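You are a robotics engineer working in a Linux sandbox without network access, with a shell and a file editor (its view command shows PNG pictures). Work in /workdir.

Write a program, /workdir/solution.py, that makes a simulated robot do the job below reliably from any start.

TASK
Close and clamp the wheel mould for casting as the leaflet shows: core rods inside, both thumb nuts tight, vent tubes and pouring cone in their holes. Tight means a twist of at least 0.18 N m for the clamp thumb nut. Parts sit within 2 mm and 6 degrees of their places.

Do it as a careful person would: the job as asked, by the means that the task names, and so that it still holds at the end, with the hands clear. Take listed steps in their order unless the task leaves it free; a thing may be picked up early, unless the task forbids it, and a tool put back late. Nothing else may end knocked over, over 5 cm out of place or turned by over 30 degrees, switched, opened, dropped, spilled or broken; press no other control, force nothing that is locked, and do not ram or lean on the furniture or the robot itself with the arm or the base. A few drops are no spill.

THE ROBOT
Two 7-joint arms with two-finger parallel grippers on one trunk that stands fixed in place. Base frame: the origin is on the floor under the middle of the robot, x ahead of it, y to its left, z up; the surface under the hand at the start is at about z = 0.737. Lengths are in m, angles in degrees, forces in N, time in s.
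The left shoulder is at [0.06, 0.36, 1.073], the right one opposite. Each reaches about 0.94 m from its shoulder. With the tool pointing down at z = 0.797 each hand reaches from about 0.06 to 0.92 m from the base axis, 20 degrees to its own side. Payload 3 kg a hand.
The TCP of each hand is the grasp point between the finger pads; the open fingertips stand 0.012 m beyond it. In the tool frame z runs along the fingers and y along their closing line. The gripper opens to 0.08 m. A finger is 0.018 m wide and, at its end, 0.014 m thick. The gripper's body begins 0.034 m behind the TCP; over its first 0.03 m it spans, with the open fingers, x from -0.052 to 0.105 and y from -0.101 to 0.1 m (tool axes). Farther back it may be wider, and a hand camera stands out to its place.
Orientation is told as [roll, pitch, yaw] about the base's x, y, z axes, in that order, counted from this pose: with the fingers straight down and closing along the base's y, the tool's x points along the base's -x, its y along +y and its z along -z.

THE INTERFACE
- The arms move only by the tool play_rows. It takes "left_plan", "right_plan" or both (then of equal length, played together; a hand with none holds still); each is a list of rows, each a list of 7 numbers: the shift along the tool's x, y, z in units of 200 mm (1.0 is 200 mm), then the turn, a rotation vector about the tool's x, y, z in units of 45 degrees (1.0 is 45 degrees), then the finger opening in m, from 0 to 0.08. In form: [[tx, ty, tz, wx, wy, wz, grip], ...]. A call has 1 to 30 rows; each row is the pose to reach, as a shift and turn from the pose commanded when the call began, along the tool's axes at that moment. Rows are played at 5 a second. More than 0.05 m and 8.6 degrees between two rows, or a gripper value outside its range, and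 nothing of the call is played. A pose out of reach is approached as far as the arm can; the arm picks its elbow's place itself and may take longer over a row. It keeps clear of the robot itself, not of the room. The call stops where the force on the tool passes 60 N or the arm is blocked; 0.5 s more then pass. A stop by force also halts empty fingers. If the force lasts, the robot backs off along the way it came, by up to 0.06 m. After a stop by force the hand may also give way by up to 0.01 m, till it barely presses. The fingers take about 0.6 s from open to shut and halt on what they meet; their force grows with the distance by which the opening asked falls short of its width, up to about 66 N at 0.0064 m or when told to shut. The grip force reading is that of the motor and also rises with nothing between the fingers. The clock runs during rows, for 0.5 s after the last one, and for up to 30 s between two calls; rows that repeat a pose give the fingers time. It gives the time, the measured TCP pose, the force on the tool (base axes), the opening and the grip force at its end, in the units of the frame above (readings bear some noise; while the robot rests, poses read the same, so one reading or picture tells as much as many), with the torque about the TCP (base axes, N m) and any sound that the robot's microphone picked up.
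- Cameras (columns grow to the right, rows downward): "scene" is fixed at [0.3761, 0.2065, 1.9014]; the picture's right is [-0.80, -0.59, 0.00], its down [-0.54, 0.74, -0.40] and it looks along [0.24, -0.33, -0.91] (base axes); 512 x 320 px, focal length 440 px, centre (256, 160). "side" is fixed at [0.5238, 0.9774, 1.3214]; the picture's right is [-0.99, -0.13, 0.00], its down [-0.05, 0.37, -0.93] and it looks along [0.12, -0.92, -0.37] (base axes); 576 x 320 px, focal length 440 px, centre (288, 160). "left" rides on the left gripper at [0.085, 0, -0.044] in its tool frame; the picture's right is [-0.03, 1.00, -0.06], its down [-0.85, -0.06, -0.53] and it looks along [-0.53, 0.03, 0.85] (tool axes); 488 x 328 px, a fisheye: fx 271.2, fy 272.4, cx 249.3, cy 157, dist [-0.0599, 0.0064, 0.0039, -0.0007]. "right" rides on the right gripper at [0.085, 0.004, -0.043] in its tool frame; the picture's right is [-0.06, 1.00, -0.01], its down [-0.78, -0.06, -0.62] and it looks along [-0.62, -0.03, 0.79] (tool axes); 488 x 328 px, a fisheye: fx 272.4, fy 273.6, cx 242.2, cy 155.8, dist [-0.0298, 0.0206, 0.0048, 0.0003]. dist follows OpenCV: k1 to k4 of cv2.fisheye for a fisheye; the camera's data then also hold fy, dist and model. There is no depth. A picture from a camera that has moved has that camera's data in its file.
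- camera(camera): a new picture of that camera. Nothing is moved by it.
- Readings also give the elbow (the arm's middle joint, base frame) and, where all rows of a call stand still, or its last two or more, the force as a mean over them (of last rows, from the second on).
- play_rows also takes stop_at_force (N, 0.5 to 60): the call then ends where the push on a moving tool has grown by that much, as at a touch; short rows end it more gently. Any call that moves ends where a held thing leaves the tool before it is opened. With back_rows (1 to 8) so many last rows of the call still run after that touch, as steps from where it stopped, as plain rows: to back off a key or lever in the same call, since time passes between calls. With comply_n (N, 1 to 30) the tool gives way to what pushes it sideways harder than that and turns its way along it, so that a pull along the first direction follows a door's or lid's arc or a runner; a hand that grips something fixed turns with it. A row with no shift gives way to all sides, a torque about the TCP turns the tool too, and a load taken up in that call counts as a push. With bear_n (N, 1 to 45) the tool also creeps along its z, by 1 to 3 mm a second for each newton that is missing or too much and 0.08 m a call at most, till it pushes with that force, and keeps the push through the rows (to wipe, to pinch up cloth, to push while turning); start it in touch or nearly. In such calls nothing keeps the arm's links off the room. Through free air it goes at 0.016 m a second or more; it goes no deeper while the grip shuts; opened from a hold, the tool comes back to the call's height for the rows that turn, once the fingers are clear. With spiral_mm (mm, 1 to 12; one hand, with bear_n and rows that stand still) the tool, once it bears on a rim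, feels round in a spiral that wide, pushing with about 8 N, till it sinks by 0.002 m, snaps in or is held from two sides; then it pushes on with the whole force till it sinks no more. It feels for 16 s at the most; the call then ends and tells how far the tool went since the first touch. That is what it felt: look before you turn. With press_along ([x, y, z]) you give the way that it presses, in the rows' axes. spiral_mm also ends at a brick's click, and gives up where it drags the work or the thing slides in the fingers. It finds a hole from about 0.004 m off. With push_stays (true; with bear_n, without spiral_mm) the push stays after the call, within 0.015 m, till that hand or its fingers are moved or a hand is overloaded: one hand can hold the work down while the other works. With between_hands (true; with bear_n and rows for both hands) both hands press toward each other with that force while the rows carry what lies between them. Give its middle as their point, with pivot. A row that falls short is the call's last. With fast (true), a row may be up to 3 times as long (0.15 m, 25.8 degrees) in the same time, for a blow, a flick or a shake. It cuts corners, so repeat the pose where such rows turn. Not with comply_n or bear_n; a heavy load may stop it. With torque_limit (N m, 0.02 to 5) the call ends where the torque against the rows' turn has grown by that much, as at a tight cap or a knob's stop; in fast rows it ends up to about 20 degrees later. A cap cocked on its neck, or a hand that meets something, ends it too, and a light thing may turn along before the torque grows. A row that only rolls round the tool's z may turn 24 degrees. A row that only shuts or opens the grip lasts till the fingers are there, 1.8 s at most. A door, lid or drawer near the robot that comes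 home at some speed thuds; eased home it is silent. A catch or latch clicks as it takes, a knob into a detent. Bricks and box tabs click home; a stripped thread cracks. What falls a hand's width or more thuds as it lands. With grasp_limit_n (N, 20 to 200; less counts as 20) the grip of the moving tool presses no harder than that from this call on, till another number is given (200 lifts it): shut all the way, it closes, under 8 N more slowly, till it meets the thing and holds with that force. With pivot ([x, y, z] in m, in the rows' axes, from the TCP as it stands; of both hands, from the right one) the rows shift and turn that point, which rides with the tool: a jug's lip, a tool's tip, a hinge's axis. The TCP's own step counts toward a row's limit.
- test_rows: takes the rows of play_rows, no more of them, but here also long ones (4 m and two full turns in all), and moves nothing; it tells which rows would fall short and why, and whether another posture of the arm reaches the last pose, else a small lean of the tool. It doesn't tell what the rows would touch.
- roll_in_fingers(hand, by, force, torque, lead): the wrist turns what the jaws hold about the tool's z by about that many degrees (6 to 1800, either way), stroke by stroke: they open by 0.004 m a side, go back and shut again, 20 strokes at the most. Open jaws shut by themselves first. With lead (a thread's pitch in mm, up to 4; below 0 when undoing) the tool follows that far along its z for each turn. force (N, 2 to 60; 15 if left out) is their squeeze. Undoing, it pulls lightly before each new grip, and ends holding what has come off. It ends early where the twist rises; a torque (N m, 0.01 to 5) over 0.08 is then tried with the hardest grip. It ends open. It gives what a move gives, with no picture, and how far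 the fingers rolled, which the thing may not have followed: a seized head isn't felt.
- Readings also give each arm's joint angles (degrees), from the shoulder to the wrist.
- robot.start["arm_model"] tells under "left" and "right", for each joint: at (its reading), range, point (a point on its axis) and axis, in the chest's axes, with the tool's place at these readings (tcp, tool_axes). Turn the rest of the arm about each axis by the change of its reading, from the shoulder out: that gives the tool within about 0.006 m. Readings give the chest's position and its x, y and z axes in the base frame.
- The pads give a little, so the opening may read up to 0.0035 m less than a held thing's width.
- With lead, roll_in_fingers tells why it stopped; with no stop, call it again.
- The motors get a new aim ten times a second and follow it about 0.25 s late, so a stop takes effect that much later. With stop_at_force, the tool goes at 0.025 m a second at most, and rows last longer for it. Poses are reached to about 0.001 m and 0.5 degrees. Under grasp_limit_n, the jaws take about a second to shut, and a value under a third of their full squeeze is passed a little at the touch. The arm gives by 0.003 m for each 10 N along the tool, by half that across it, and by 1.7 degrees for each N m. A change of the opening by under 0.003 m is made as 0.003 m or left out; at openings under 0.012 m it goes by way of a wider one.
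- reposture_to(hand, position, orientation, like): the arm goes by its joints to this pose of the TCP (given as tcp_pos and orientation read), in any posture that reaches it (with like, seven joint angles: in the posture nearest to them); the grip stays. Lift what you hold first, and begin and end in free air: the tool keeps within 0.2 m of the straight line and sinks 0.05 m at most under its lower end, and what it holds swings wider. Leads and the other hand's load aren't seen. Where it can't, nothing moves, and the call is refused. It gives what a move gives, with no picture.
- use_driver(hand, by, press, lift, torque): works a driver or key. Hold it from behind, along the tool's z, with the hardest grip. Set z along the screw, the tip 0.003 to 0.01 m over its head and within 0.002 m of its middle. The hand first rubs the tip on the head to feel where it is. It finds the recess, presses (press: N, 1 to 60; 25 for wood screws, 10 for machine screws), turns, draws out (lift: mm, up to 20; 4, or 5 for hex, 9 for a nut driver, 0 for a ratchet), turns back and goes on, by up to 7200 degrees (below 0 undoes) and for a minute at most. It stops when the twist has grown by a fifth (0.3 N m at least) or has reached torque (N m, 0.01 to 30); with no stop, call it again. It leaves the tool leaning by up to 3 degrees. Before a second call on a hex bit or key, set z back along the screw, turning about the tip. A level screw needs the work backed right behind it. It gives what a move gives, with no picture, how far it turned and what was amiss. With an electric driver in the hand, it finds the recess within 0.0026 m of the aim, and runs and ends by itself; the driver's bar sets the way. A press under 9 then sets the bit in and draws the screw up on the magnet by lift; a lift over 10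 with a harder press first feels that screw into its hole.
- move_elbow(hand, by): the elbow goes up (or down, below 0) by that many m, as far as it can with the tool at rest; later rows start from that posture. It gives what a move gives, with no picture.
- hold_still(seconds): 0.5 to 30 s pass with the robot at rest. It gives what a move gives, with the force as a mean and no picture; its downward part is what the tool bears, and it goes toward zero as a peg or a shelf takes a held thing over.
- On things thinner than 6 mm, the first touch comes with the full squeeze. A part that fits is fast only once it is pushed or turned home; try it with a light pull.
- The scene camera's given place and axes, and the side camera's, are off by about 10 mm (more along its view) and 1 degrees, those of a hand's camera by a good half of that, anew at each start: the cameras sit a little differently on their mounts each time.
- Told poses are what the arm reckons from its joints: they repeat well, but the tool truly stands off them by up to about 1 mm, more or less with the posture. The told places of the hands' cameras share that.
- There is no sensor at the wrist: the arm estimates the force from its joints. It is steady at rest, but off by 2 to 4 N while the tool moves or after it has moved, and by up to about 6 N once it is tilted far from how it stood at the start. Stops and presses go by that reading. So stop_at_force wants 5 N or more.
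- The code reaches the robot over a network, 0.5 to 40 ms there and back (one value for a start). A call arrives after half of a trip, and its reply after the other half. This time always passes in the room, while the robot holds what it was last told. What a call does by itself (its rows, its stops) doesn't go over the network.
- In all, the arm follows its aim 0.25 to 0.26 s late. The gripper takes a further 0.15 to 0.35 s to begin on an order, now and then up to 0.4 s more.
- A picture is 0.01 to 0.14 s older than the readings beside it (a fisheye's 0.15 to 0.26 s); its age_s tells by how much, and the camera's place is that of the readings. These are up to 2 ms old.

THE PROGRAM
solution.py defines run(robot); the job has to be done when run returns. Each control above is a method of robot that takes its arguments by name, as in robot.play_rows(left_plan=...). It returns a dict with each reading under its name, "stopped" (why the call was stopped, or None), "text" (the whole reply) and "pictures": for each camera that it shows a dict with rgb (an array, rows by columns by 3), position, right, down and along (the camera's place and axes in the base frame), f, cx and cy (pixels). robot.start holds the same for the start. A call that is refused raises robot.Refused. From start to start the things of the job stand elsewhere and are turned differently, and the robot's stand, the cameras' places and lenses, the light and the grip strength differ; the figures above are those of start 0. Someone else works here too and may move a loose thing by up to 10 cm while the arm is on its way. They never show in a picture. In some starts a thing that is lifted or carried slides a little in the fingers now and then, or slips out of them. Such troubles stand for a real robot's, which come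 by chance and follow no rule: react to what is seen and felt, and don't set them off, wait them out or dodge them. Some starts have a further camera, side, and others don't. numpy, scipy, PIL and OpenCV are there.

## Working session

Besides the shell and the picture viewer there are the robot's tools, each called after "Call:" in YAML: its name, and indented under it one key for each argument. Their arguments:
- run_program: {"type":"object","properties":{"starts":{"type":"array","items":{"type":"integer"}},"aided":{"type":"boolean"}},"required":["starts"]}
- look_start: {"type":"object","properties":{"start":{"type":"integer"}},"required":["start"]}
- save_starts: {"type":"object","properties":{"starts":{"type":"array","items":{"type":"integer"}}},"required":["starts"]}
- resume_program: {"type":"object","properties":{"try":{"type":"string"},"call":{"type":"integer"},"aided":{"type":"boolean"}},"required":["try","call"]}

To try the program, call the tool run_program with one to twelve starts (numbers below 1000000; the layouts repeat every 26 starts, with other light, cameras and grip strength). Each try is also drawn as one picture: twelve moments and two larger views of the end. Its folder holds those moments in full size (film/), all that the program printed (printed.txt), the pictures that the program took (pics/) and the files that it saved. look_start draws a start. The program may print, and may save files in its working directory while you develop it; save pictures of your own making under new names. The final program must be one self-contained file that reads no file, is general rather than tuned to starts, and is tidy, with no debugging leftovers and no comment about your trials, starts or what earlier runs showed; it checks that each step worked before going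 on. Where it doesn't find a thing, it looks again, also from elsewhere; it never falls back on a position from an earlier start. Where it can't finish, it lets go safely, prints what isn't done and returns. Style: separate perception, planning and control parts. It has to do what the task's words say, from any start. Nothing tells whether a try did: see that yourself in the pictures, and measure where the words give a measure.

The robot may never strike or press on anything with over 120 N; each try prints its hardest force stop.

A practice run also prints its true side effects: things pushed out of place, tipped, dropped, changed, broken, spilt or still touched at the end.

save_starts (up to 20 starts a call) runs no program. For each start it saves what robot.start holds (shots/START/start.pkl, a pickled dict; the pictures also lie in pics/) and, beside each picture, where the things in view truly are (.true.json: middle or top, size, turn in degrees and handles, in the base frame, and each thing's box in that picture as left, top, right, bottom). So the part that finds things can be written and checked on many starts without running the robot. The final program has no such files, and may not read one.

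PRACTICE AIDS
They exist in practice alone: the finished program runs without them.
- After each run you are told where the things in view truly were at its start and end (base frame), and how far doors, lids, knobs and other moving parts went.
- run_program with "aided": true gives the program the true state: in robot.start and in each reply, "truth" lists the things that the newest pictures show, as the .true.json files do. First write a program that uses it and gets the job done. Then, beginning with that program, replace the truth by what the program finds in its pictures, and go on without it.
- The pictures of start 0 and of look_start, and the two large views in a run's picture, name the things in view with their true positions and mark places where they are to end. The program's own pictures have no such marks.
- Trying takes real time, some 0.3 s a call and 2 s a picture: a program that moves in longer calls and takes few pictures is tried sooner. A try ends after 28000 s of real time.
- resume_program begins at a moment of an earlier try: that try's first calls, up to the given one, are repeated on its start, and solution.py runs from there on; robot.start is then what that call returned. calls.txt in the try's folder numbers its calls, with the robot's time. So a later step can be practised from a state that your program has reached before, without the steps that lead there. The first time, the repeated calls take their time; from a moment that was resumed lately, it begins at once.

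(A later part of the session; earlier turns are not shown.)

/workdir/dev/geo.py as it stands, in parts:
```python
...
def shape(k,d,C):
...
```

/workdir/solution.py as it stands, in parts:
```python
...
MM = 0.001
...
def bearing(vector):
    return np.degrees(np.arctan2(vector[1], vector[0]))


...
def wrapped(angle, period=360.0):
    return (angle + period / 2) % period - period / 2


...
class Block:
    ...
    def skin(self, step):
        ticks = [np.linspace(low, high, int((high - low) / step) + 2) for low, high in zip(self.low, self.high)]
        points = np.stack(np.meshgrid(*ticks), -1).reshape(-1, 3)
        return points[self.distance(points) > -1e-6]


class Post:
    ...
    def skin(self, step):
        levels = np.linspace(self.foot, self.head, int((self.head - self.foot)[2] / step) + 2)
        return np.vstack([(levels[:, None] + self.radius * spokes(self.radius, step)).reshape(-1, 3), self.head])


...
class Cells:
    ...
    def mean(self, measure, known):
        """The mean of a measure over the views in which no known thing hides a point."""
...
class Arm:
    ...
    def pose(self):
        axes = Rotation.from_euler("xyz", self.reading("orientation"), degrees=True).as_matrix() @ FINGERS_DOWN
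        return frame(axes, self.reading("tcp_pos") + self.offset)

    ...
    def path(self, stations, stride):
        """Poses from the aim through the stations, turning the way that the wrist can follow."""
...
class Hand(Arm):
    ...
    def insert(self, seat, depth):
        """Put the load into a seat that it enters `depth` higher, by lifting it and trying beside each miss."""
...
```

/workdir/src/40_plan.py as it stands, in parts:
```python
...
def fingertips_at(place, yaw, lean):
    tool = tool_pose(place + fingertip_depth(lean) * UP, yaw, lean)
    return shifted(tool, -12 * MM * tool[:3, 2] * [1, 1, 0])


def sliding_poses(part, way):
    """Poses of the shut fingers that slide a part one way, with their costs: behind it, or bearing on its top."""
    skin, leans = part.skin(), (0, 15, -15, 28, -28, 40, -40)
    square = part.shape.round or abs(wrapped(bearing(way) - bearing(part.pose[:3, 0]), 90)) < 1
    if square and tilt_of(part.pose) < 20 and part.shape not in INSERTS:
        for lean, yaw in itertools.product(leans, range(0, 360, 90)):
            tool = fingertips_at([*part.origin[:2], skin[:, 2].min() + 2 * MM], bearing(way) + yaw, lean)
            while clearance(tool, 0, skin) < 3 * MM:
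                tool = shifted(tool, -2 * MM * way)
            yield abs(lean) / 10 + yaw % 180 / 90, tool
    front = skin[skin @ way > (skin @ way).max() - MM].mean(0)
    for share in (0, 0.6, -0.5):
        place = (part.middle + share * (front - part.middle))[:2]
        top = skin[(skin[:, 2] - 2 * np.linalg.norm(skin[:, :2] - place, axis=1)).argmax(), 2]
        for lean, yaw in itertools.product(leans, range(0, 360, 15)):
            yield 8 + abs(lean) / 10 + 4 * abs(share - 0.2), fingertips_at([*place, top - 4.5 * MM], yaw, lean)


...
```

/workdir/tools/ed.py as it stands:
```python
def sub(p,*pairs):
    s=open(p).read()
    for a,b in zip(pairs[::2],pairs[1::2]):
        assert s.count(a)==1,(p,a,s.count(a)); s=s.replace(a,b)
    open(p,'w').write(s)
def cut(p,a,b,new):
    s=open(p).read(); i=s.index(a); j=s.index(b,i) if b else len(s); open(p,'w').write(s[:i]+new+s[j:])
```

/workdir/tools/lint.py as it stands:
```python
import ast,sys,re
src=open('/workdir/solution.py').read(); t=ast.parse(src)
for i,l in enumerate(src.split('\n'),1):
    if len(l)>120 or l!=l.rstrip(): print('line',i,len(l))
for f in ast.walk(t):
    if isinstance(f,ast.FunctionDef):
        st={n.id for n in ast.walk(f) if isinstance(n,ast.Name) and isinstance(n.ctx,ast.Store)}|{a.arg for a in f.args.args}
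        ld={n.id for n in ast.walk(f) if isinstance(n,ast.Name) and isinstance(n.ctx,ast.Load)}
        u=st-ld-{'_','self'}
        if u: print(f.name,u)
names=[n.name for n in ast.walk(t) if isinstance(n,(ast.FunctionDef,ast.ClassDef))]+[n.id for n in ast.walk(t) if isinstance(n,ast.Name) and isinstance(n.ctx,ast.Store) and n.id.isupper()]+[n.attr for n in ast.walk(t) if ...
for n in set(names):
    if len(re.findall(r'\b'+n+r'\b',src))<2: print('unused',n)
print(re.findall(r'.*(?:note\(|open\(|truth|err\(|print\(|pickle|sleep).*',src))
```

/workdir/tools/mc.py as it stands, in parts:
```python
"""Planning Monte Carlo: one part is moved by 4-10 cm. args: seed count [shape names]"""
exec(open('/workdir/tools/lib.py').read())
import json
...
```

```bash
cd /workdir && (timeout 550 python3 tools/mc.py 0 150 > /tmp/mc1.txt 2>&1 & timeout 550 python3 tools/mc.py 150 300 > /tmp/mc2.txt 2>&1; wait); wc -l /tmp/mc?.txt; cat /tmp/mc?.txt | grep -i 'slide\|stuck\|error\|Trace' | cut -c1-250
```

```text
  354 /tmp/mc0.txt
   60 /tmp/mc1.txt
   91 /tmp/mc2.txt
  505 total
12 15 pressure_plate [810. -32.] [101.  40.] STUCK 3s
18 23 pressure_plate [815. -57.] [91. -9.] STUCK 1s
22 20 pressure_plate [767. 102.] [99. 46.] drag1 drag1 drag1 drag1 drag1 drag1 drag1 drag1 drag1 drag1 drag1 drag1 STUCK-LOOP 61s
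402 18 pressure_plate [813.  14.] [103.  13.] STUCK 2s
414 25 pressure_plate [843. -45.] [92. 20.] STUCK 2s
442 14 pressure_plate [816. -26.] [ 97. -29.] STUCK 1s
451 19 pressure_plate [794. -44.] [107.  15.] STUCK 2s
456 9 pressure_plate [814. -90.] [110.  -5.] STUCK 2s
478 5 pressure_plate [833.   3.] [117.  64.] STUCK 0s
479 18 pressure_plate [810.  14.] [100.  14.] STUCK 1s
497 4 pressure_plate [840. 105.] [102.  41.] STUCK 1s
507 18 pressure_plate [815.  65.] [114.  64.] STUCK 1s
513 25 pressure_plate [840.  18.] [101.  83.] STUCK 0s
534 18 pressure_plate [811.  27.] [103.  27.] STUCK 1s
540 8 pressure_plate [832.  92.] [108. -27.] STUCK 1s
543 20 pressure_plate [790.  89.] [122.  34.] drag1 drag1 drag1 drag1 drag1 drag1 drag1 drag1 drag1 drag1 drag1 drag1 STUCK-LOOP 43s
550 25 pressure_plate [868. -69.] [111.  -9.] STUCK 0s
560 21 pressure_plate [819. -14.] [123.  64.] STUCK 1s
585 3 pressure_plate [770. 129.] [111.  51.] drag1 drag1 drag1 drag1 drag1 drag1 drag1 drag1 drag1 drag1 drag1 drag1 STUCK-LOOP 83s
602 5 pressure_plate [829.  -5.] [113.  56.] STUCK 0s
626 21 pressure_plate [811.   8.] [113.  85.] STUCK 1s
650 25 pressure_plate [851. -43.] [100.  20.] STUCK 0s
653 4 pressure_plate [838.  34.] [ 92. -30.] STUCK 1s
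654 8 pressure_plate [834.  72.] [108. -47.] STUCK 1s
660 10 pressure_plate [773. -42.] [109.  -3.] drag1 drag1 drag1 drag1 drag1 drag1 drag1 drag1 drag1 drag1 drag1 drag1 STUCK-LOOP 57s
676 0 pressure_plate [ 848. -146.] [119.  24.] STUCK 1s
678 16 pressure_plate [767. -37.] [109.  45.] drag1 drag1 drag1 drag1 drag1 STUCK 19s
679 16 pressure_plate [759. -53.] [103.  28.] drag1 drag1 drag1 STUCK 14s
703 25 pressure_plate [846.   5.] [104.  68.] STUCK 0s
705 5 pressure_plate [831.  -3.] [115.  58.] STUCK 0s
708 10 pressure_plate [774.  11.] [106.  49.] STUCK 4s
8 18 pressure_plate [744. -15.] [30. -3.] slide16(r [ 16. -12.] [ 0. -0. 15.] off0) fit4 44s
12 15 pressure_plate [810. -32.] [101.  40.] slide25(r [-21. -56.] [ 0. -0. 30.] off44) fit11 28s
18 23 pressure_plate [815. -57.] [91. -9.] slide20(r [-20.  -3.] [  8. -13.  30.] off9) fit5 22s
19 15 pressure_plate [795. -59.] [91. 11.] slide16(r [-29. -28.] [ 0. -0. 30.] off46) fit2 30s
22 20 pressure_plate [767. 102.] [99. 46.] slide103(l [ -4. -40.] [ 0. -0. -6.] off92) slide14(l [-31. -25.] [  0.  -0. -30.] off0) fit2 64s
24 9 pressure_plate [ 734. -111.] [ 36. -42.] slide15(r [32. 24.] [ 0. -0. 30.] off0) fit2 36s
26 22 pressure_plate [ 712. -131.] [ 33. -36.] slide14(r [17. 10.] [ 0. -0. 45.] off0) fit2 34s
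35 2 pressure_plate [716.  31.] [ 33. -32.] slide14(l [15. 13.] [  0.  -0. -15.] off0) fit2 39s
42 25 pressure_plate [855. -60.] [101.   3.] slide29(r [-46. -39.] [ -7. -13. 150.] off46) fit6 19s
48 3 pressure_plate [790. 130.] [131.  52.] slide125(l [-20.  -0.] [  0.  -0. -15.] off0) slide112(l [  0. -40.] [ 0. -0.  0.] off96) aside: nut9 slide15(l [-28. -28.] [  0.  -0. -15.] off0) fit3 104s
49 1 pressure_plate [762. 144.] [94. -4.] slide6(l [-19.  -6.] [ 0. -0. 18.] off36) fit2 21s
58 13 pressure_plate [692.  87.] [ 35. -43.] slide15(l [24. 32.] [  0.  -0. -30.] off0) fit3 39s
151 18 pressure_plate [750. -30.] [ 33. -18.] slide16(r [ 16. -13.] [ 0. -0.  0.] off0) fit3 44s
157 0 pressure_plate [ 837. -177.] [113.  -7.] slide15(r [-38.  12.] [ -8. -27. 163.] off32) fit2 27s
161 25 pressure_plate [ 879. -101.] [116. -42.] slide108(r [-52.  30.] [-10. -39. 165.] off33) slide28(r [-20. -35.] [ -4. -14. 165.] off3) fit7 42s
165 15 pressure_plate [794. -56.] [89. 14.] slide21(r [-12. -38.] [ 0. -0. 30.] off44) fit8 38s
168 10 pressure_plate [769. -20.] [103.  18.] slide16(r [-34. -21.] [ 0. -0. 30.] off47) fit2 36s
177 17 pressure_plate [770. -96.] [114. -34.] slide12(r [-19.  -5.] [  4. -14.  15.] off35) fit7 24s
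187 14 pressure_plate [836. -10.] [116. -12.] slide31(r [-40.  -3.] [ -7. -27. 165.] off6) fit11 23s
189 10 pressure_plate [763. -30.] [98.  8.] slide10(r [-20.   2.] [ -1. -15.  -5.] off35) fit2 21s
202 4 pressure_plate [861.  58.] [117.  -9.] slide34(l [-59. -12.] [  -0.  -28. -180.] off6) fit9 20s
209 18 pressure_plate [831.   4.] [119.   1.] slide23(r [-36. -48.] [  7. -13.  30.] off50) fit7 25s
211 4 pressure_plate [851.  55.] [107. -11.] slide103(l [-40.  -1.] [   7.  -27. -165.] off6) slide18(l [-20.  -1.] [   1.  -28. -178.] off32) fit6 56s
222 10 pressure_plate [762. -30.] [97.  8.] slide12(r [-19.  -6.] [  5. -14.  18.] off35) fit3 22s
227 10 pressure_plate [760. -26.] [95. 11.] slide15(r [-15. -13.] [ 0. -0. 30.] off47) fit2 47s
235 17 pressure_plate [774. -64.] [120.  -3.] slide18(r [-39.  -7.] [  0.  -0. -15.] off0) fit3 29s
237 20 pressure_plate [760.  56.] [93.  0.] slide14(l [-20.  -4.] [  0.  -0. -30.] off0) fit2 12s
238 16 pressure_plate [682. -94.] [ 31. -20.] slide14(r [20. -1.] [ 0. -0. -0.] off0) fit2 41s
```

```bash
cd /workdir && rm /tmp/mc0.txt; cat > /tmp/e.py <<'E'
import sys; sys.path.insert(0,'/workdir/tools')
from ed import *
sub('src/40_plan.py','''    square = part.shape.round or abs(wrapped(bearing(way) - bearing(part.pose[:3, 0]), 90)) < 1
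''','''    bottom, front = skin[:, 2].min(), skin[skin @ way > (skin @ way).max() - MM].mean(0)
    square = part.shape.round or abs(wrapped(bearing(way) - bearing(part.pose[:3, 0]), 90)) < 1
''','skin[:, 2].min() + 2 * MM], bearing(way)','bottom + 2 * MM], bearing(way)',
'''    front = skin[skin @ way > (skin @ way).max() - MM].mean(0)
    for share''','    for share',
'''            yield 8 + abs(lean) / 10 + 4 * abs(share - 0.2), fingertips_at([*place, top - 4.5 * MM], yaw, lean)
''','''            tool = fingertips_at([*place, max(top - 6 * MM, bottom)], yaw, lean)
            yield 8 + abs(lean) / 10 + 4 * abs(share - 0.2), tool
''')
E
python3 /tmp/e.py && sed -n '/^def sliding_poses/,/^def slides/p' src/40_plan.py && (python3 tools/mc.py only 12 42 161 & python3 tools/mc.py only 8 187 211; wait); ./build.sh final && python3 tools/lint.py; awk 'length>120' solution.py; cp solution.py final_049.py
```

```text
def sliding_poses(part, way):
    """Poses of the shut fingers that slide a part one way, with their costs: behind it, or bearing on its top."""
    skin, leans = part.skin(), (0, 15, -15, 28, -28, 40, -40)
    bottom, front = skin[:, 2].min(), skin[skin @ way > (skin @ way).max() - MM].mean(0)
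    square = part.shape.round or abs(wrapped(bearing(way) - bearing(part.pose[:3, 0]), 90)) < 1
    if square and tilt_of(part.pose) < 20 and part.shape not in INSERTS:
        for lean, yaw in itertools.product(leans, range(0, 360, 90)):
            tool = fingertips_at([*part.origin[:2], bottom + 2 * MM], bearing(way) + yaw, lean)
            while clearance(tool, 0, skin) < 3 * MM:
                tool = shifted(tool, -2 * MM * way)
            yield abs(lean) / 10 + yaw % 180 / 90, tool
    for share in (0, 0.6, -0.5):
        place = (part.middle + share * (front - part.middle))[:2]
        top = skin[(skin[:, 2] - 2 * np.linalg.norm(skin[:, :2] - place, axis=1)).argmax(), 2]
        for lean, yaw in itertools.product(leans, range(0, 360, 15)):
            tool = fingertips_at([*place, max(top - 6 * MM, bottom)], yaw, lean)
            yield 8 + abs(lean) / 10 + 4 * abs(share - 0.2), tool


def slides(part, around):
12 15 pressure_plate [810. -32.] [101.  40.] slide26(r [-21. -56.] [ 0. -0. 30.] off44) fit11 30s
8 18 pressure_plate [744. -15.] [30. -3.] slide16(r [ 16. -12.] [ 0. -0. 15.] off0) fit4 48s
187 14 pressure_plate [836. -10.] [116. -12.] slide31(r [-40.  -3.] [ -7. -27. 165.] off6) fit11 24s
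42 25 pressure_plate [855. -60.] [101.   3.] slide104(r [-30. -26.] [ -7. -27. 165.] off6) slide18(r [-20.   2.] [ -2. -28. 175.] off32) fit6 51s
211 4 pressure_plate [851.  55.] [107. -11.] slide103(l [-40.  -1.] [  -0.  -15. -180.] off17) slide18(l [-20.  -1.] [   1.  -28. -178.] off32) fit6 58s
161 25 pressure_plate [ 879. -101.] [116. -42.] slide108(r [-52.  30.] [-10. -39. 165.] off33) slide95(r [-10. -17.] [ -4. -14. 165.] off3) slide21(r [-10. -17.] [  0.  -0. -30.] off46) fit7 71s
1924 solution.py
unused __len__
['            print(f"Setback: {setback}.")', '    print(f"Not done: {\', \'.join(left)}." if left else "The mould is closed and clamped, with its tubes and cone in.")']
```

Call:
run_program:
  starts: [9001,9002,9003,9004,9005,9006,9007,9008,9009,9010,9011,9012]

```text
start 9001: the program ran to its end; ended at 1369 s after 778 calls; force stops 0; side effects: none; picture: runs/049_start9001/film.png
truly, at the start (base frame, m): pink mould half middle [0.628, 0.182, 0.763], turned -100.0 degrees; blue mould half middle [0.666, -0.218, 0.761], turned 16.0 degrees; pressure plate middle [0.785, -0.068, 0.757], turned 104.0 degrees; brass core rod middle [0.747, 0.175, 0.767], turned 57.0 degrees; vent tube middle [0.754, 0.093, 0.779], turned 60.0 degrees; brass core rod middle [0.775, 0.128, 0.769], turned -71.0 degrees; vent tube middle [0.776, 0.044, 0.78], turned 9.0 degrees; pouring cone middle [0.811, -0.169, 0.774], turned -2.0 degrees; clamp thumb nut middle [0.762, -0.249, 0.759], turned 50.0 degrees; clamp thumb nut middle [0.83, -0.304, 0.759], turned -79.0 degrees; clamp bed middle [0.675, -0.064, 0.781], turned -89.0 degrees; teal project board middle [0.717, -0.064, 0.756], turned -89.0 degrees
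truly, at the end (base frame, m): pink mould half middle [0.674, -0.064, 0.772], turned -90.0 degrees; blue mould half middle [0.675, -0.064, 0.787], turned 90.0 degrees; pressure plate middle [0.673, -0.064, 0.799], turned 89.0 degrees; vent tube middle [0.664, -0.039, 0.812], turned 21.0 degrees; vent tube middle [0.685, -0.089, 0.812], turned -30.0 degrees; pouring cone middle [0.674, -0.064, 0.808], turned 39.0 degrees; clamp thumb nut middle [0.674, -0.002, 0.81], turned 112.0 degrees; clamp thumb nut middle [0.673, -0.125, 0.81], turned 124.0 degrees
Setback: the right hand touched something on its way in.
The mould is closed and clamped, with its tubes and cone in.

start 9002: the program ran to its end; ended at 1440 s after 818 calls; force stops 0; side effects: none; picture: runs/049_start9002/film.png
truly, at the start (base frame, m): pink mould half middle [0.574, 0.235, 0.763], turned -125.0 degrees; blue mould half middle [0.611, -0.143, 0.761], turned -61.0 degrees; pressure plate middle [0.68, 0.005, 0.756], turned -84.0 degrees; brass core rod middle [0.691, 0.264, 0.769], turned -172.0 degrees; vent tube middle [0.696, 0.175, 0.781], turned -94.0 degrees; brass core rod middle [0.673, 0.208, 0.767], turned -154.0 degrees; vent tube middle [0.699, 0.13, 0.781], turned 61.0 degrees; pouring cone middle [0.663, 0.145, 0.775], turned 98.0 degrees; clamp thumb nut middle [0.765, -0.183, 0.759], turned -110.0 degrees; clamp thumb nut middle [0.595, -0.308, 0.759], turned -63.0 degrees; clamp bed middle [0.598, 0.01, 0.782], turned -86.0 degrees; teal project board middle [0.642, 0.012, 0.755], turned -86.0 degrees
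truly, at the end (base frame, m): pink mould half middle [0.601, 0.011, 0.772], turned 92.0 degrees; blue mould half middle [0.601, 0.011, 0.788], turned -88.0 degrees; pressure plate middle [0.6, 0.01, 0.801], turned -88.0 degrees; vent tube middle [0.613, -0.016, 0.815], turned -135.0 degrees; vent tube middle [0.589, 0.037, 0.815], turned 32.0 degrees; pouring cone middle [0.601, 0.01, 0.81], turned 131.0 degrees; clamp thumb nut middle [0.603, -0.055, 0.812], turned 38.0 degrees; clamp thumb nut middle [0.598, 0.076, 0.812], turned -62.0 degrees
Setback: the blue mould half slipped out of the fingers.
The mould is closed and clamped, with its tubes and cone in.

start 9003: the program ran to its end; ended at 1103 s after 651 calls; force stops 0; side effects: none; picture: runs/049_start9003/film.png
truly, at the start (base frame, m): pink mould half middle [0.657, -0.107, 0.768], turned 68.0 degrees; blue mould half middle [0.642, 0.269, 0.766], turned 87.0 degrees; pressure plate middle [0.716, 0.074, 0.762], turned 80.0 degrees; brass core rod middle [0.719, 0.293, 0.772], turned -4.0 degrees; vent tube middle [0.707, 0.214, 0.784], turned -24.0 degrees; vent tube middle [0.735, 0.171, 0.786], turned -26.0 degrees; pouring cone middle [0.703, 0.18, 0.78], turned 10.0 degrees; clamp thumb nut middle [0.773, -0.1, 0.764], turned -24.0 degrees; clamp thumb nut middle [0.682, -0.261, 0.764], turned 53.0 degrees; clamp bed middle [0.627, 0.063, 0.787], turned -91.0 degrees; teal project board middle [0.67, 0.062, 0.761], turned -91.0 degrees
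truly, at the end (base frame, m): pink mould half middle [0.628, 0.058, 0.778], turned 88.0 degrees; blue mould half middle [0.628, 0.058, 0.793], turned 88.0 degrees; pressure plate middle [0.627, 0.058, 0.806], turned 89.0 degrees; vent tube middle [0.618, 0.084, 0.819], turned -11.0 degrees; vent tube middle [0.638, 0.032, 0.818], turned -86.0 degrees; pouring cone middle [0.628, 0.058, 0.814], turned 0.0 degrees; clamp thumb nut middle [0.626, -0.005, 0.816], turned -71.0 degrees; clamp thumb nut middle [0.629, 0.122, 0.816], turned -159.0 degrees
The mould is closed and clamped, with its tubes and cone in.

start 9004: the program ran to its end; ended at 1212 s after 689 calls; force stops 0; side effects: none; picture: runs/049_start9004/film.png
truly, at the start (base frame, m): pink mould half middle [0.603, 0.232, 0.756], turned -126.0 degrees; blue mould half middle [0.699, -0.066, 0.754], turned 140.0 degrees; pressure plate middle [0.789, 0.095, 0.75], turned -90.0 degrees; brass core rod middle [0.726, 0.342, 0.76], turned 77.0 degrees; vent tube middle [0.761, 0.267, 0.774], turned 90.0 degrees; brass core rod middle [0.755, 0.31, 0.762], turned -89.0 degrees; vent tube middle [0.768, 0.223, 0.774], turned -115.0 degrees; pouring cone middle [0.77, -0.024, 0.768], turned -91.0 degrees; clamp thumb nut middle [0.854, -0.086, 0.752], turned -143.0 degrees; clamp thumb nut middle [0.752, -0.196, 0.752], turned 61.0 degrees; clamp bed middle [0.678, 0.098, 0.775], turned -82.0 degrees; teal project board middle [0.721, 0.104, 0.749], turned -82.0 degrees
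truly, at the end (base frame, m): pink mould half middle [0.676, 0.099, 0.766], turned 96.0 degrees; blue mould half middle [0.676, 0.099, 0.781], turned 97.0 degrees; pressure plate middle [0.675, 0.099, 0.794], turned -83.0 degrees; brass core rod middle [0.673, 0.123, 0.773], turned 61.0 degrees; vent tube middle [0.689, 0.074, 0.807], turned 46.0 degrees; brass core rod middle [0.678, 0.076, 0.773], turned -92.0 degrees; vent tube middle [0.662, 0.124, 0.807], turned -160.0 degrees; pouring cone middle [0.676, 0.099, 0.803], turned -47.0 degrees; clamp thumb nut middle [0.668, 0.163, 0.805], turned -116.0 degrees; clamp thumb nut middle [0.683, 0.036, 0.805], turned -23.0 degrees
The mould is closed and clamped, with its tubes and cone in.

start 9005: the program ran to its end; ended at 1138 s after 681 calls; force stops 0; side effects: none; picture: runs/049_start9005/film.png
truly, at the start (base frame, m): pink mould half middle [0.659, 0.113, 0.766], turned 102.0 degrees; blue mould half middle [0.614, -0.201, 0.764], turned -81.0 degrees; pressure plate middle [0.777, -0.073, 0.759], turned 85.0 degrees; vent tube middle [0.8, 0.072, 0.784], turned -45.0 degrees; brass core rod middle [0.794, 0.127, 0.77], turned 105.0 degrees; vent tube middle [0.791, 0.031, 0.784], turned 84.0 degrees; pouring cone middle [0.8, -0.187, 0.777], turned 172.0 degrees; clamp thumb nut middle [0.716, -0.278, 0.762], turned 9.0 degrees; clamp thumb nut middle [0.641, -0.318, 0.762], turned 58.0 degrees; clamp bed middle [0.665, -0.054, 0.784], turned -102.0 degrees; teal project board middle [0.707, -0.063, 0.759], turned -102.0 degrees
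truly, at the end (base frame, m): pink mould half middle [0.664, -0.054, 0.775], turned 78.0 degrees; blue mould half middle [0.664, -0.054, 0.791], turned -102.0 degrees; pressure plate middle [0.664, -0.054, 0.803], turned 78.0 degrees; vent tube middle [0.659, -0.027, 0.816], turned -67.0 degrees; vent tube middle [0.669, -0.082, 0.816], turned 34.0 degrees; pouring cone middle [0.663, -0.054, 0.812], turned -138.0 degrees; clamp thumb nut middle [0.651, -0.115, 0.813], turned 42.0 degrees; clamp thumb nut middle [0.678, 0.007, 0.814], turned 0.0 degrees
The mould is closed and clamped, with its tubes and cone in.

start 9006: the program ran to its end; ended at 1245 s after 751 calls; force stops 0; side effects: none; picture: runs/049_start9006/film.png
truly, at the start (base frame, m): pink mould half middle [0.575, 0.172, 0.762], turned -72.0 degrees; blue mould half middle [0.612, -0.219, 0.76], turned 22.0 degrees; pressure plate middle [0.722, -0.045, 0.755], turned 91.0 degrees; brass core rod middle [0.743, 0.226, 0.766], turned -17.0 degrees; vent tube middle [0.738, 0.116, 0.779], turned -12.0 degrees; brass core rod middle [0.741, 0.159, 0.768], turned 39.0 degrees; vent tube middle [0.735, 0.074, 0.779], turned 48.0 degrees; pouring cone middle [0.638, -0.146, 0.773], turned 19.0 degrees; clamp thumb nut middle [0.779, -0.189, 0.758], turned -170.0 degrees; clamp thumb nut middle [0.773, -0.294, 0.758], turned -106.0 degrees; clamp bed middle [0.622, -0.028, 0.78], turned -94.0 degrees; teal project board middle [0.665, -0.031, 0.755], turned -94.0 degrees
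truly, at the end (base frame, m): pink mould half middle [0.621, -0.034, 0.771], turned -98.0 degrees; blue mould half middle [0.622, -0.034, 0.786], turned 82.0 degrees; pressure plate middle [0.621, -0.034, 0.799], turned 82.0 degrees; brass core rod middle [0.625, -0.011, 0.778], turned -37.0 degrees; vent tube middle [0.615, -0.007, 0.812], turned -122.0 degrees; vent tube middle [0.628, -0.061, 0.812], turned 2.0 degrees; pouring cone middle [0.621, -0.034, 0.807], turned 18.0 degrees; clamp thumb nut middle [0.612, -0.096, 0.809], turned -60.0 degrees; clamp thumb nut middle [0.63, 0.029, 0.809], turned -130.0 degrees
Setback: the blue mould half slipped out of the fingers.
The mould is closed and clamped, with its tubes and cone in.

start 9007: the program ran to its end; ended at 1140 s after 709 calls; force stops 0; side effects: none; picture: runs/049_start9007/film.png
truly, at the start (base frame, m): pink mould half middle [0.564, 0.086, 0.762], turned -82.0 degrees; blue mould half middle [0.6, -0.257, 0.761], turned -163.0 degrees; pressure plate middle [0.73, -0.082, 0.756], turned -61.0 degrees; brass core rod middle [0.694, 0.16, 0.766], turned 43.0 degrees; vent tube middle [0.7, 0.07, 0.778], turned 168.0 degrees; brass core rod middle [0.694, 0.107, 0.766], turned -156.0 degrees; vent tube middle [0.721, 0.029, 0.78], turned 156.0 degrees; pouring cone middle [0.725, -0.255, 0.774], turned 170.0 degrees; clamp thumb nut middle [0.785, -0.036, 0.759], turned -105.0 degrees; clamp thumb nut middle [0.683, -0.329, 0.759], turned 70.0 degrees; clamp bed middle [0.62, -0.081, 0.781], turned -89.0 degrees; teal project board middle [0.662, -0.08, 0.755], turned -89.0 degrees; mould leaflet middle [0.938, -0.016, 0.876], turned -89.0 degrees
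truly, at the end (base frame, m): pink mould half middle [0.62, -0.081, 0.772], turned -90.0 degrees; blue mould half middle [0.621, -0.081, 0.787], turned -90.0 degrees; pressure plate middle [0.62, -0.082, 0.799], turned -89.0 degrees; brass core rod middle [0.621, -0.104, 0.778], turned 17.0 degrees; vent tube middle [0.61, -0.056, 0.812], turned 131.0 degrees; brass core rod middle [0.62, -0.058, 0.778], turned -165.0 degrees; vent tube middle [0.631, -0.107, 0.812], turned 148.0 degrees; pouring cone middle [0.621, -0.082, 0.807], turned -141.0 degrees; clamp thumb nut middle [0.62, -0.143, 0.809], turned -39.0 degrees; clamp thumb nut middle [0.62, -0.019, 0.809], turned -59.0 degrees
The mould is closed and clamped, with its tubes and cone in.

start 9008: the program ran to its end; ended at 1158 s after 674 calls; force stops 0; side effects: none; picture: runs/049_start9008/film.png
truly, at the start (base frame, m): pink mould half middle [0.653, -0.157, 0.758], turned 23.0 degrees; blue mould half middle [0.684, 0.208, 0.756], turned -70.0 degrees; pressure plate middle [0.757, -0.011, 0.751], turned 83.0 degrees; brass core rod middle [0.782, 0.254, 0.762], turned -150.0 degrees; vent tube middle [0.779, 0.137, 0.776], turned -92.0 degrees; brass core rod middle [0.782, 0.182, 0.764], turned -156.0 degrees; vent tube middle [0.775, 0.093, 0.776], turned -66.0 degrees; pouring cone middle [0.8, -0.239, 0.77], turned 140.0 degrees; clamp thumb nut middle [0.819, 0.072, 0.754], turned -43.0 degrees; clamp thumb nut middle [0.703, -0.332, 0.754], turned -117.0 degrees; clamp bed middle [0.658, -0.012, 0.777], turned -94.0 degrees; teal project board middle [0.702, -0.016, 0.75], turned -94.0 degrees
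truly, at the end (base frame, m): pink mould half middle [0.658, -0.01, 0.768], turned 83.0 degrees; blue mould half middle [0.658, -0.01, 0.783], turned -96.0 degrees; pressure plate middle [0.658, -0.011, 0.796], turned 83.0 degrees; brass core rod middle [0.656, -0.034, 0.775], turned 176.0 degrees; vent tube middle [0.666, -0.038, 0.81], turned -122.0 degrees; brass core rod middle [0.661, 0.014, 0.775], turned -174.0 degrees; vent tube middle [0.651, 0.018, 0.81], turned -114.0 degrees; pouring cone middle [0.658, -0.01, 0.805], turned -175.0 degrees; clamp thumb nut middle [0.651, -0.075, 0.807], turned 31.0 degrees; clamp thumb nut middle [0.666, 0.054, 0.807], turned -155.0 degrees
The mould is closed and clamped, with its tubes and cone in.

start 9009: the program ran to its end; ended at 1163 s after 711 calls; force stops 0; side effects: none; picture: runs/049_start9009/film.png
truly, at the start (base frame, m): pink mould half middle [0.657, -0.003, 0.768], turned -169.0 degrees; blue mould half middle [0.577, 0.346, 0.766], turned 155.0 degrees; pressure plate middle [0.725, 0.136, 0.761], turned -93.0 degrees; vent tube middle [0.702, 0.29, 0.787], turned -97.0 degrees; vent tube middle [0.706, 0.245, 0.787], turned -114.0 degrees; pouring cone middle [0.759, -0.017, 0.78], turned -109.0 degrees; clamp thumb nut middle [0.695, -0.067, 0.764], turned 64.0 degrees; clamp thumb nut middle [0.684, -0.161, 0.764], turned 6.0 degrees; clamp bed middle [0.608, 0.121, 0.788], turned -84.0 degrees; teal project board middle [0.653, 0.125, 0.761], turned -84.0 degrees
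truly, at the end (base frame, m): pink mould half middle [0.61, 0.12, 0.778], turned -86.0 degrees; blue mould half middle [0.61, 0.119, 0.794], turned 94.0 degrees; pressure plate middle [0.61, 0.119, 0.807], turned -86.0 degrees; vent tube middle [0.623, 0.093, 0.82], turned -145.0 degrees; vent tube middle [0.597, 0.145, 0.821], turned -142.0 degrees; pouring cone middle [0.61, 0.119, 0.816], turned -64.0 degrees; clamp thumb nut middle [0.615, 0.054, 0.818], turned 83.0 degrees; clamp thumb nut middle [0.605, 0.185, 0.818], turned -108.0 degrees
The mould is closed and clamped, with its tubes and cone in.

start 9010: the program ran to its end; ended at 1147 s after 688 calls; force stops 0; side effects: none; picture: runs/049_start9010/film.png
truly, at the start (base frame, m): pink mould half middle [0.667, -0.144, 0.753], turned 75.0 degrees; blue mould half middle [0.677, 0.253, 0.751], turned 95.0 degrees; pressure plate middle [0.772, 0.018, 0.746], turned 87.0 degrees; brass core rod middle [0.779, 0.259, 0.757], turned 153.0 degrees; vent tube middle [0.791, 0.16, 0.771], turned -14.0 degrees; brass core rod middle [0.768, 0.195, 0.757], turned 151.0 degrees; vent tube middle [0.789, 0.117, 0.771], turned 99.0 degrees; pouring cone middle [0.848, -0.174, 0.765], turned -88.0 degrees; clamp thumb nut middle [0.746, -0.111, 0.749], turned 103.0 degrees; clamp thumb nut middle [0.774, -0.324, 0.749], turned 172.0 degrees; clamp bed middle [0.677, 0.011, 0.772], turned -93.0 degrees; teal project board middle [0.721, 0.009, 0.746], turned -93.0 degrees
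truly, at the end (base frame, m): pink mould half middle [0.679, 0.007, 0.763], turned 86.0 degrees; blue mould half middle [0.679, 0.007, 0.778], turned 86.0 degrees; pressure plate middle [0.678, 0.006, 0.791], turned 86.0 degrees; brass core rod middle [0.681, 0.03, 0.77], turned 131.0 degrees; vent tube middle [0.688, -0.02, 0.804], turned -54.0 degrees; brass core rod middle [0.677, -0.017, 0.77], turned 131.0 degrees; vent tube middle [0.671, 0.033, 0.804], turned 53.0 degrees; pouring cone middle [0.679, 0.006, 0.8], turned -35.0 degrees; clamp thumb nut middle [0.674, -0.057, 0.801], turned -78.0 degrees; clamp thumb nut middle [0.683, 0.07, 0.802], turned -155.0 degrees
The mould is closed and clamped, with its tubes and cone in.

start 9011: the program ran to its end; ended at 1141 s after 687 calls; force stops 0; side effects: none; picture: runs/049_start9011/film.png
truly, at the start (base frame, m): pink mould half middle [0.691, 0.133, 0.767], turned -162.0 degrees; blue mould half middle [0.639, -0.219, 0.765], turned -8.0 degrees; pressure plate middle [0.753, -0.077, 0.76], turned -91.0 degrees; brass core rod middle [0.772, 0.159, 0.771], turned -70.0 degrees; vent tube middle [0.787, 0.082, 0.784], turned 42.0 degrees; brass core rod middle [0.793, 0.123, 0.772], turned 136.0 degrees; vent tube middle [0.78, 0.041, 0.784], turned -95.0 degrees; pouring cone middle [0.797, -0.19, 0.778], turned -47.0 degrees; clamp thumb nut middle [0.717, -0.251, 0.763], turned 138.0 degrees; clamp thumb nut middle [0.663, -0.289, 0.763], turned 10.0 degrees; clamp bed middle [0.662, -0.049, 0.785], turned -99.0 degrees; teal project board middle [0.704, -0.056, 0.76], turned -99.0 degrees
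truly, at the end (base frame, m): pink mould half middle [0.664, -0.05, 0.776], turned 79.0 degrees; blue mould half middle [0.664, -0.05, 0.791], turned 79.0 degrees; pressure plate middle [0.663, -0.051, 0.803], turned -101.0 degrees; brass core rod middle [0.659, -0.072, 0.783], turned -116.0 degrees; vent tube middle [0.659, -0.024, 0.816], turned 9.0 degrees; brass core rod middle [0.668, -0.028, 0.783], turned 123.0 degrees; vent tube middle [0.669, -0.077, 0.816], turned -164.0 degrees; pouring cone middle [0.664, -0.05, 0.811], turned 0.0 degrees; clamp thumb nut middle [0.651, -0.11, 0.813], turned 1.0 degrees; clamp thumb nut middle [0.675, 0.01, 0.813], turned 113.0 degrees
The mould is closed and clamped, with its tubes and cone in.

start 9012: the program ran to its end; ended at 1214 s after 736 calls; force stops 0; side effects: none; picture: runs/049_start9012/film.png
truly, at the start (base frame, m): pink mould half middle [0.57, -0.203, 0.75], turned 169.0 degrees; blue mould half middle [0.643, 0.152, 0.749], turned 115.0 degrees; pressure plate middle [0.725, -0.079, 0.744], turned 98.0 degrees; brass core rod middle [0.755, 0.145, 0.754], turned 15.0 degrees; vent tube middle [0.729, 0.07, 0.768], turned -5.0 degrees; brass core rod middle [0.748, 0.095, 0.754], turned 1.0 degrees; vent tube middle [0.725, 0.029, 0.768], turned 170.0 degrees; pouring cone middle [0.729, -0.238, 0.762], turned 153.0 degrees; clamp thumb nut middle [0.753, -0.176, 0.747], turned -16.0 degrees; clamp thumb nut middle [0.735, -0.325, 0.747], turned -71.0 degrees; clamp bed middle [0.612, -0.066, 0.768], turned -96.0 degrees; teal project board middle [0.654, -0.071, 0.744], turned -96.0 degrees
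truly, at the end (base frame, m): pink mould half middle [0.612, -0.068, 0.76], turned -97.0 degrees; blue mould half middle [0.612, -0.068, 0.774], turned 83.0 degrees; pressure plate middle [0.611, -0.069, 0.786], turned 83.0 degrees; brass core rod middle [0.614, -0.046, 0.766], turned -9.0 degrees; vent tube middle [0.619, -0.094, 0.799], turned -44.0 degrees; brass core rod middle [0.609, -0.091, 0.766], turned -52.0 degrees; vent tube middle [0.605, -0.042, 0.799], turned 128.0 degrees; pouring cone middle [0.612, -0.068, 0.795], turned -163.0 degrees; clamp thumb nut middle [0.604, -0.129, 0.797], turned 69.0 degrees; clamp thumb nut middle [0.619, -0.008, 0.797], turned -130.0 degrees
The mould is closed and clamped, with its tubes and cone in.
```

```bash
cd /workdir; cat tools/verify2.py; echo ------; cat tools/tight.py; echo -----; cat tools/verify.py; ls runs/049_start9001; cat runs/049_start9001/printed.txt
```

```text
"""For runs of the final build: the last close view with the open pink half in the bed, and the last view of all."""
exec(open('/workdir/tools/lib.py').read())
import json
from PIL import Image
def view_of(f):
    p=json.load(open(f[:-3]+'json')); p['rgb']=np.array(Image.open(f).convert('RGB')); return View(p,Mount(told_pose(p)),np.eye(4))
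if __name__=='__main__':
  A,B,N=[],[],[]
  for a in sys.argv[2:]:
    s,x,y,z=a.split(','); c=np.array([x,y,z],float); fs=sorted(glob.glob(f'runs/{sys.argv[1]}_start{s}/pics/*t.png'),key=lambda f:int(os.path.basename(f).split('_')[0]))
    last=None
    for f in fs:
        v=view_of(f); P=c+np.array([[0,dy,.009] for dy in np.linspace(-.035,.035,15)])
        if v.shows(P).all() and np.linalg.norm(v.eye-c)<.22:
            col=sample(v.image,v.project(P)[None])[0]
            if ((col[:,0]>1.3*col[:,1])&(col[:,0]>70)).mean()>.6: last=v
    for v,out in ((last,A),(view_of(fs[-1]),B)):
        px,py=v.project(c+.02*UP).astype(int); out.append(np.pad(v.image.astype('u1'),((75,75),(110,110),(0,0)))[py:py+150,px:px+220][::-1,::-1])
    N.append(s)
  ims=sum(((A[i:i+6]+[A[0]*0]*6)[:6]+(B[i:i+6]+[A[0]*0]*6)[:6] for i in range(0,len(A),6)),[]); lab=sum(((N[i:i+6]+['']*6)[:6]*2 for i in range(0,len(A),6)),[])
  mont(ims,6,1,labels=lab)
------
"""Per tightening pass: cycles, the last readings over idle, grip."""
import glob,re,sys,numpy as np
for f in sorted(glob.glob(sys.argv[1]+'/notes.txt')):
    out=[]
    for blk in open(f).read().split('===== tighten')[1:]:
        rows=re.findall(r'tight \[(.*?)\] \[(.*?)\] \d+ ([0-9.]+) (\S+)',blk)
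        if not rows: continue
        idle=np.mean([float(x) for r in rows for x in r[0].split()])
        out.append(f"{len(rows):2d}c "+'/'.join('%.2f'%(max(map(float,r[1].split()))-idle) for r in rows[-3:])+(' d%.0f'%((float(rows[-2][3])-float(rows[-1][3])+90)%360-90) if len(rows)>1 else ''))
    print(f.split('/')[1],rows[0][2] if out else '',' | '.join(out))
-----
"""The last view before the blue half goes on, and the last view of all, of each run."""
exec(open('/workdir/tools/lib.py').read())
import re
A,B,N=[],[],[]
for d in sorted(glob.glob(sys.argv[1])):
    run='%d_%s'%(int(d[5:8]),d.split('start')[1]); V,bed,L=views_of(run); txt=open(d+'/notes.txt').read()
    b=int(re.findall(r'===== blue[^\n]*\n(?:   \[[^\n]*\n)*\[(\d+) t=\d+\]   mould',txt)[-1])
    for k,out in ((max(k for k in V if k<=b),A),(max(V),B)):
        v=V[k]; x,y=v.project(bed.origin+.04*UP).astype(int); out.append(np.pad(v.image.astype('u1'),((75,75),(110,110),(0,0)))[y:y+150,x:x+220][::-1,::-1])
    N.append(run)
ims=sum(((A[i:i+6]+[A[0]*0]*6)[:6]+(B[i:i+6]+[A[0]*0]*6)[:6] for i in range(0,len(A),6)),[]); lab=sum(((N[i:i+6]+['']*6)[:6]*2 for i in range(0,len(A),6)),[])
mont(ims,6,1,labels=lab)
calls.txt
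film
film.png
pics
printed.txt
solution.py
Setback: the right hand touched something on its way in.
The mould is closed and clamped, with its tubes and cone in.
```

```bash
cd /workdir && python3 tools/verify2.py 049 9001,0.674,-0.064,0.772 9002,0.601,0.011,0.772 9003,0.628,0.058,0.778 9004,0.676,0.099,0.766 9005,0.664,-0.054,0.775 9006,0.621,-0.034,0.771 9007,0.62,-0.081,0.772 9008,0.658,-0.01,0.768 9009,0.61,0.12,0.778 9010,0.679,0.007,0.763 9011,0.664,-0.05,0.776 9012,0.612,-0.068,0.76
cat > /tmp/g.py <<'E'
import numpy as np
D={9001:([.674,-.064,.772,-90],[.675,-.064,.787,90],[.673,-.064,.799,89],[.664,-.039,.812],[.685,-.089,.812],[.674,-.064,.808],[.674,-.002,.81],[.673,-.125,.81]),
9002:([.601,.011,.772,92],[.601,.011,.788,-88],[.6,.01,.801,-88],[.613,-.016,.815],[.589,.037,.815],[.601,.01,.81],[.603,-.055,.812],[.598,.076,.812]),
9003:([.628,.058,.778,88],[.628,.058,.793,88],[.627,.058,.806,89],[.618,.084,.819],[.638,.032,.818],[.628,.058,.814],[.626,-.005,.816],[.629,.122,.816]),
9004:([.676,.099,.766,96],[.676,.099,.781,97],[.675,.099,.794,-83],[.689,.074,.807],[.662,.124,.807],[.676,.099,.803],[.668,.163,.805],[.683,.036,.805]),
9005:([.664,-.054,.775,78],[.664,-.054,.791,-102],[.664,-.054,.803,78],[.659,-.027,.816],[.669,-.082,.816],[.663,-.054,.812],[.651,-.115,.813],[.678,.007,.814]),
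9006:([.621,-.034,.771,-98],[.622,-.034,.786,82],[.621,-.034,.799,82],[.615,-.007,.812],[.628,-.061,.812],[.621,-.034,.807],[.612,-.096,.809],[.63,.029,.809]),
9007:([.62,-.081,.772,-90],[.621,-.081,.787,-90],[.62,-.082,.799,-89],[.61,-.056,.812],[.631,-.107,.812],[.621,-.082,.807],[.62,-.143,.809],[.62,-.019,.809]),
9008:([.658,-.01,.768,83],[.658,-.01,.783,-96],[.658,-.011,.796,83],[.666,-.038,.81],[.651,.018,.81],[.658,-.01,.805],[.651,-.075,.807],[.666,.054,.807]),
9009:([.61,.12,.778,-86],[.61,.119,.794,94],[.61,.119,.807,-86],[.623,.093,.82],[.597,.145,.821],[.61,.119,.816],[.615,.054,.818],[.605,.185,.818]),
9010:([.679,.007,.763,86],[.679,.007,.778,86],[.678,.006,.791,86],[.688,-.02,.804],[.671,.033,.804],[.679,.006,.8],[.674,-.057,.801],[.683,.07,.802]),
9011:([.664,-.05,.776,79],[.664,-.05,.791,79],[.663,-.051,.803,-101],[.659,-.024,.816],[.669,-.077,.816],[.664,-.05,.811],[.651,-.11,.813],[.675,.01,.813]),
9012:([.612,-.068,.76,-97],[.612,-.068,.774,83],[.611,-.069,.786,83],[.619,-.094,.799],[.605,-.042,.799],[.612,-.068,.795],[.604,-.129,.797],[.619,-.008,.797])}
np.set_printoptions(precision=1,suppress=True,linewidth=200)
for s,(pk,bl,pl,t1,t2,co,n1,n2) in D.items():
    n1,n2=np.array(n1),np.array(n2); c=(n1+n2)/2; u=(n1-n2)[:2]; k=np.linalg.norm(u)/132; u/=np.linalg.norm(u); v=np.array([-u[1],u[0]])
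    loc=lambda p:np.array([(np.array(p[:2])-c[:2])@u,(np.array(p[:2])-c[:2])@v])
    xy=[np.linalg.norm(loc(p))*1e3 for p in (pk,bl,pl,co)]+[min(np.linalg.norm(loc(t)-sg*k*np.array([27,11])) for sg in(1,-1))*1e3 for t in(t1,t2)]
    print(s,'xy off',np.array(xy),'z over pink/scale',np.array([(p[2]-pk[2])/k for p in (bl,pl,t1,t2,co,n1,n2)]))
E
python3 /tmp/g.py
```

```text
9001 xy off [0.7 1.6 0.7 0.7 0.9 1.5] z over pink/scale [16.1 29.  42.9 42.9 38.6 40.8 40.8]
9002 xy off [0.7 0.7 0.7 0.7 0.6 0.5] z over pink/scale [16.1 29.2 43.3 43.3 38.3 40.3 40.3]
9003 xy off [0.7 0.7 0.7 0.7 0.9 0.6] z over pink/scale [15.6 29.1 42.6 41.6 37.4 39.5 39.5]
9004 xy off [0.7 0.7 0.7 0.7 0.8 0.3] z over pink/scale [15.5 28.9 42.3 42.3 38.2 40.3 40.3]
9005 xy off [0.5 0.5 0.5 1.5 0.9 0.8] z over pink/scale [16.9 29.6 43.3 43.3 39.1 40.1 41.2]
9006 xy off [0.5 1.1 0.5 0.5 0.9 0.5] z over pink/scale [15.7 29.3 42.9 42.9 37.6 39.7 39.7]
9007 xy off [0.  1.  1.  1.4 0.5 0.9] z over pink/scale [16.  28.7 42.6 42.6 37.3 39.4 39.4]
9008 xy off [0.7 0.7 0.7 0.7 0.2 0.9] z over pink/scale [15.2 28.5 42.7 42.7 37.6 39.6 39.6]
9009 xy off [0.5 0.5 0.5 0.5 0.5 0.5] z over pink/scale [16.1 29.1 42.2 43.2 38.2 40.2 40.2]
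9010 xy off [0.7 0.7 0.7 0.7 0.8 1.3] z over pink/scale [15.6 29.  42.5 42.5 38.4 39.4 40.4]
9011 xy off [1.  1.  1.  1.  1.2 1. ] z over pink/scale [16.2 29.1 43.1 43.1 37.8 39.9 39.9]
9012 xy off [0.7 0.7 0.7 0.7 0.7 0.7] z over pink/scale [15.2 28.1 42.2 42.2 37.9 40.1 40.1]
```

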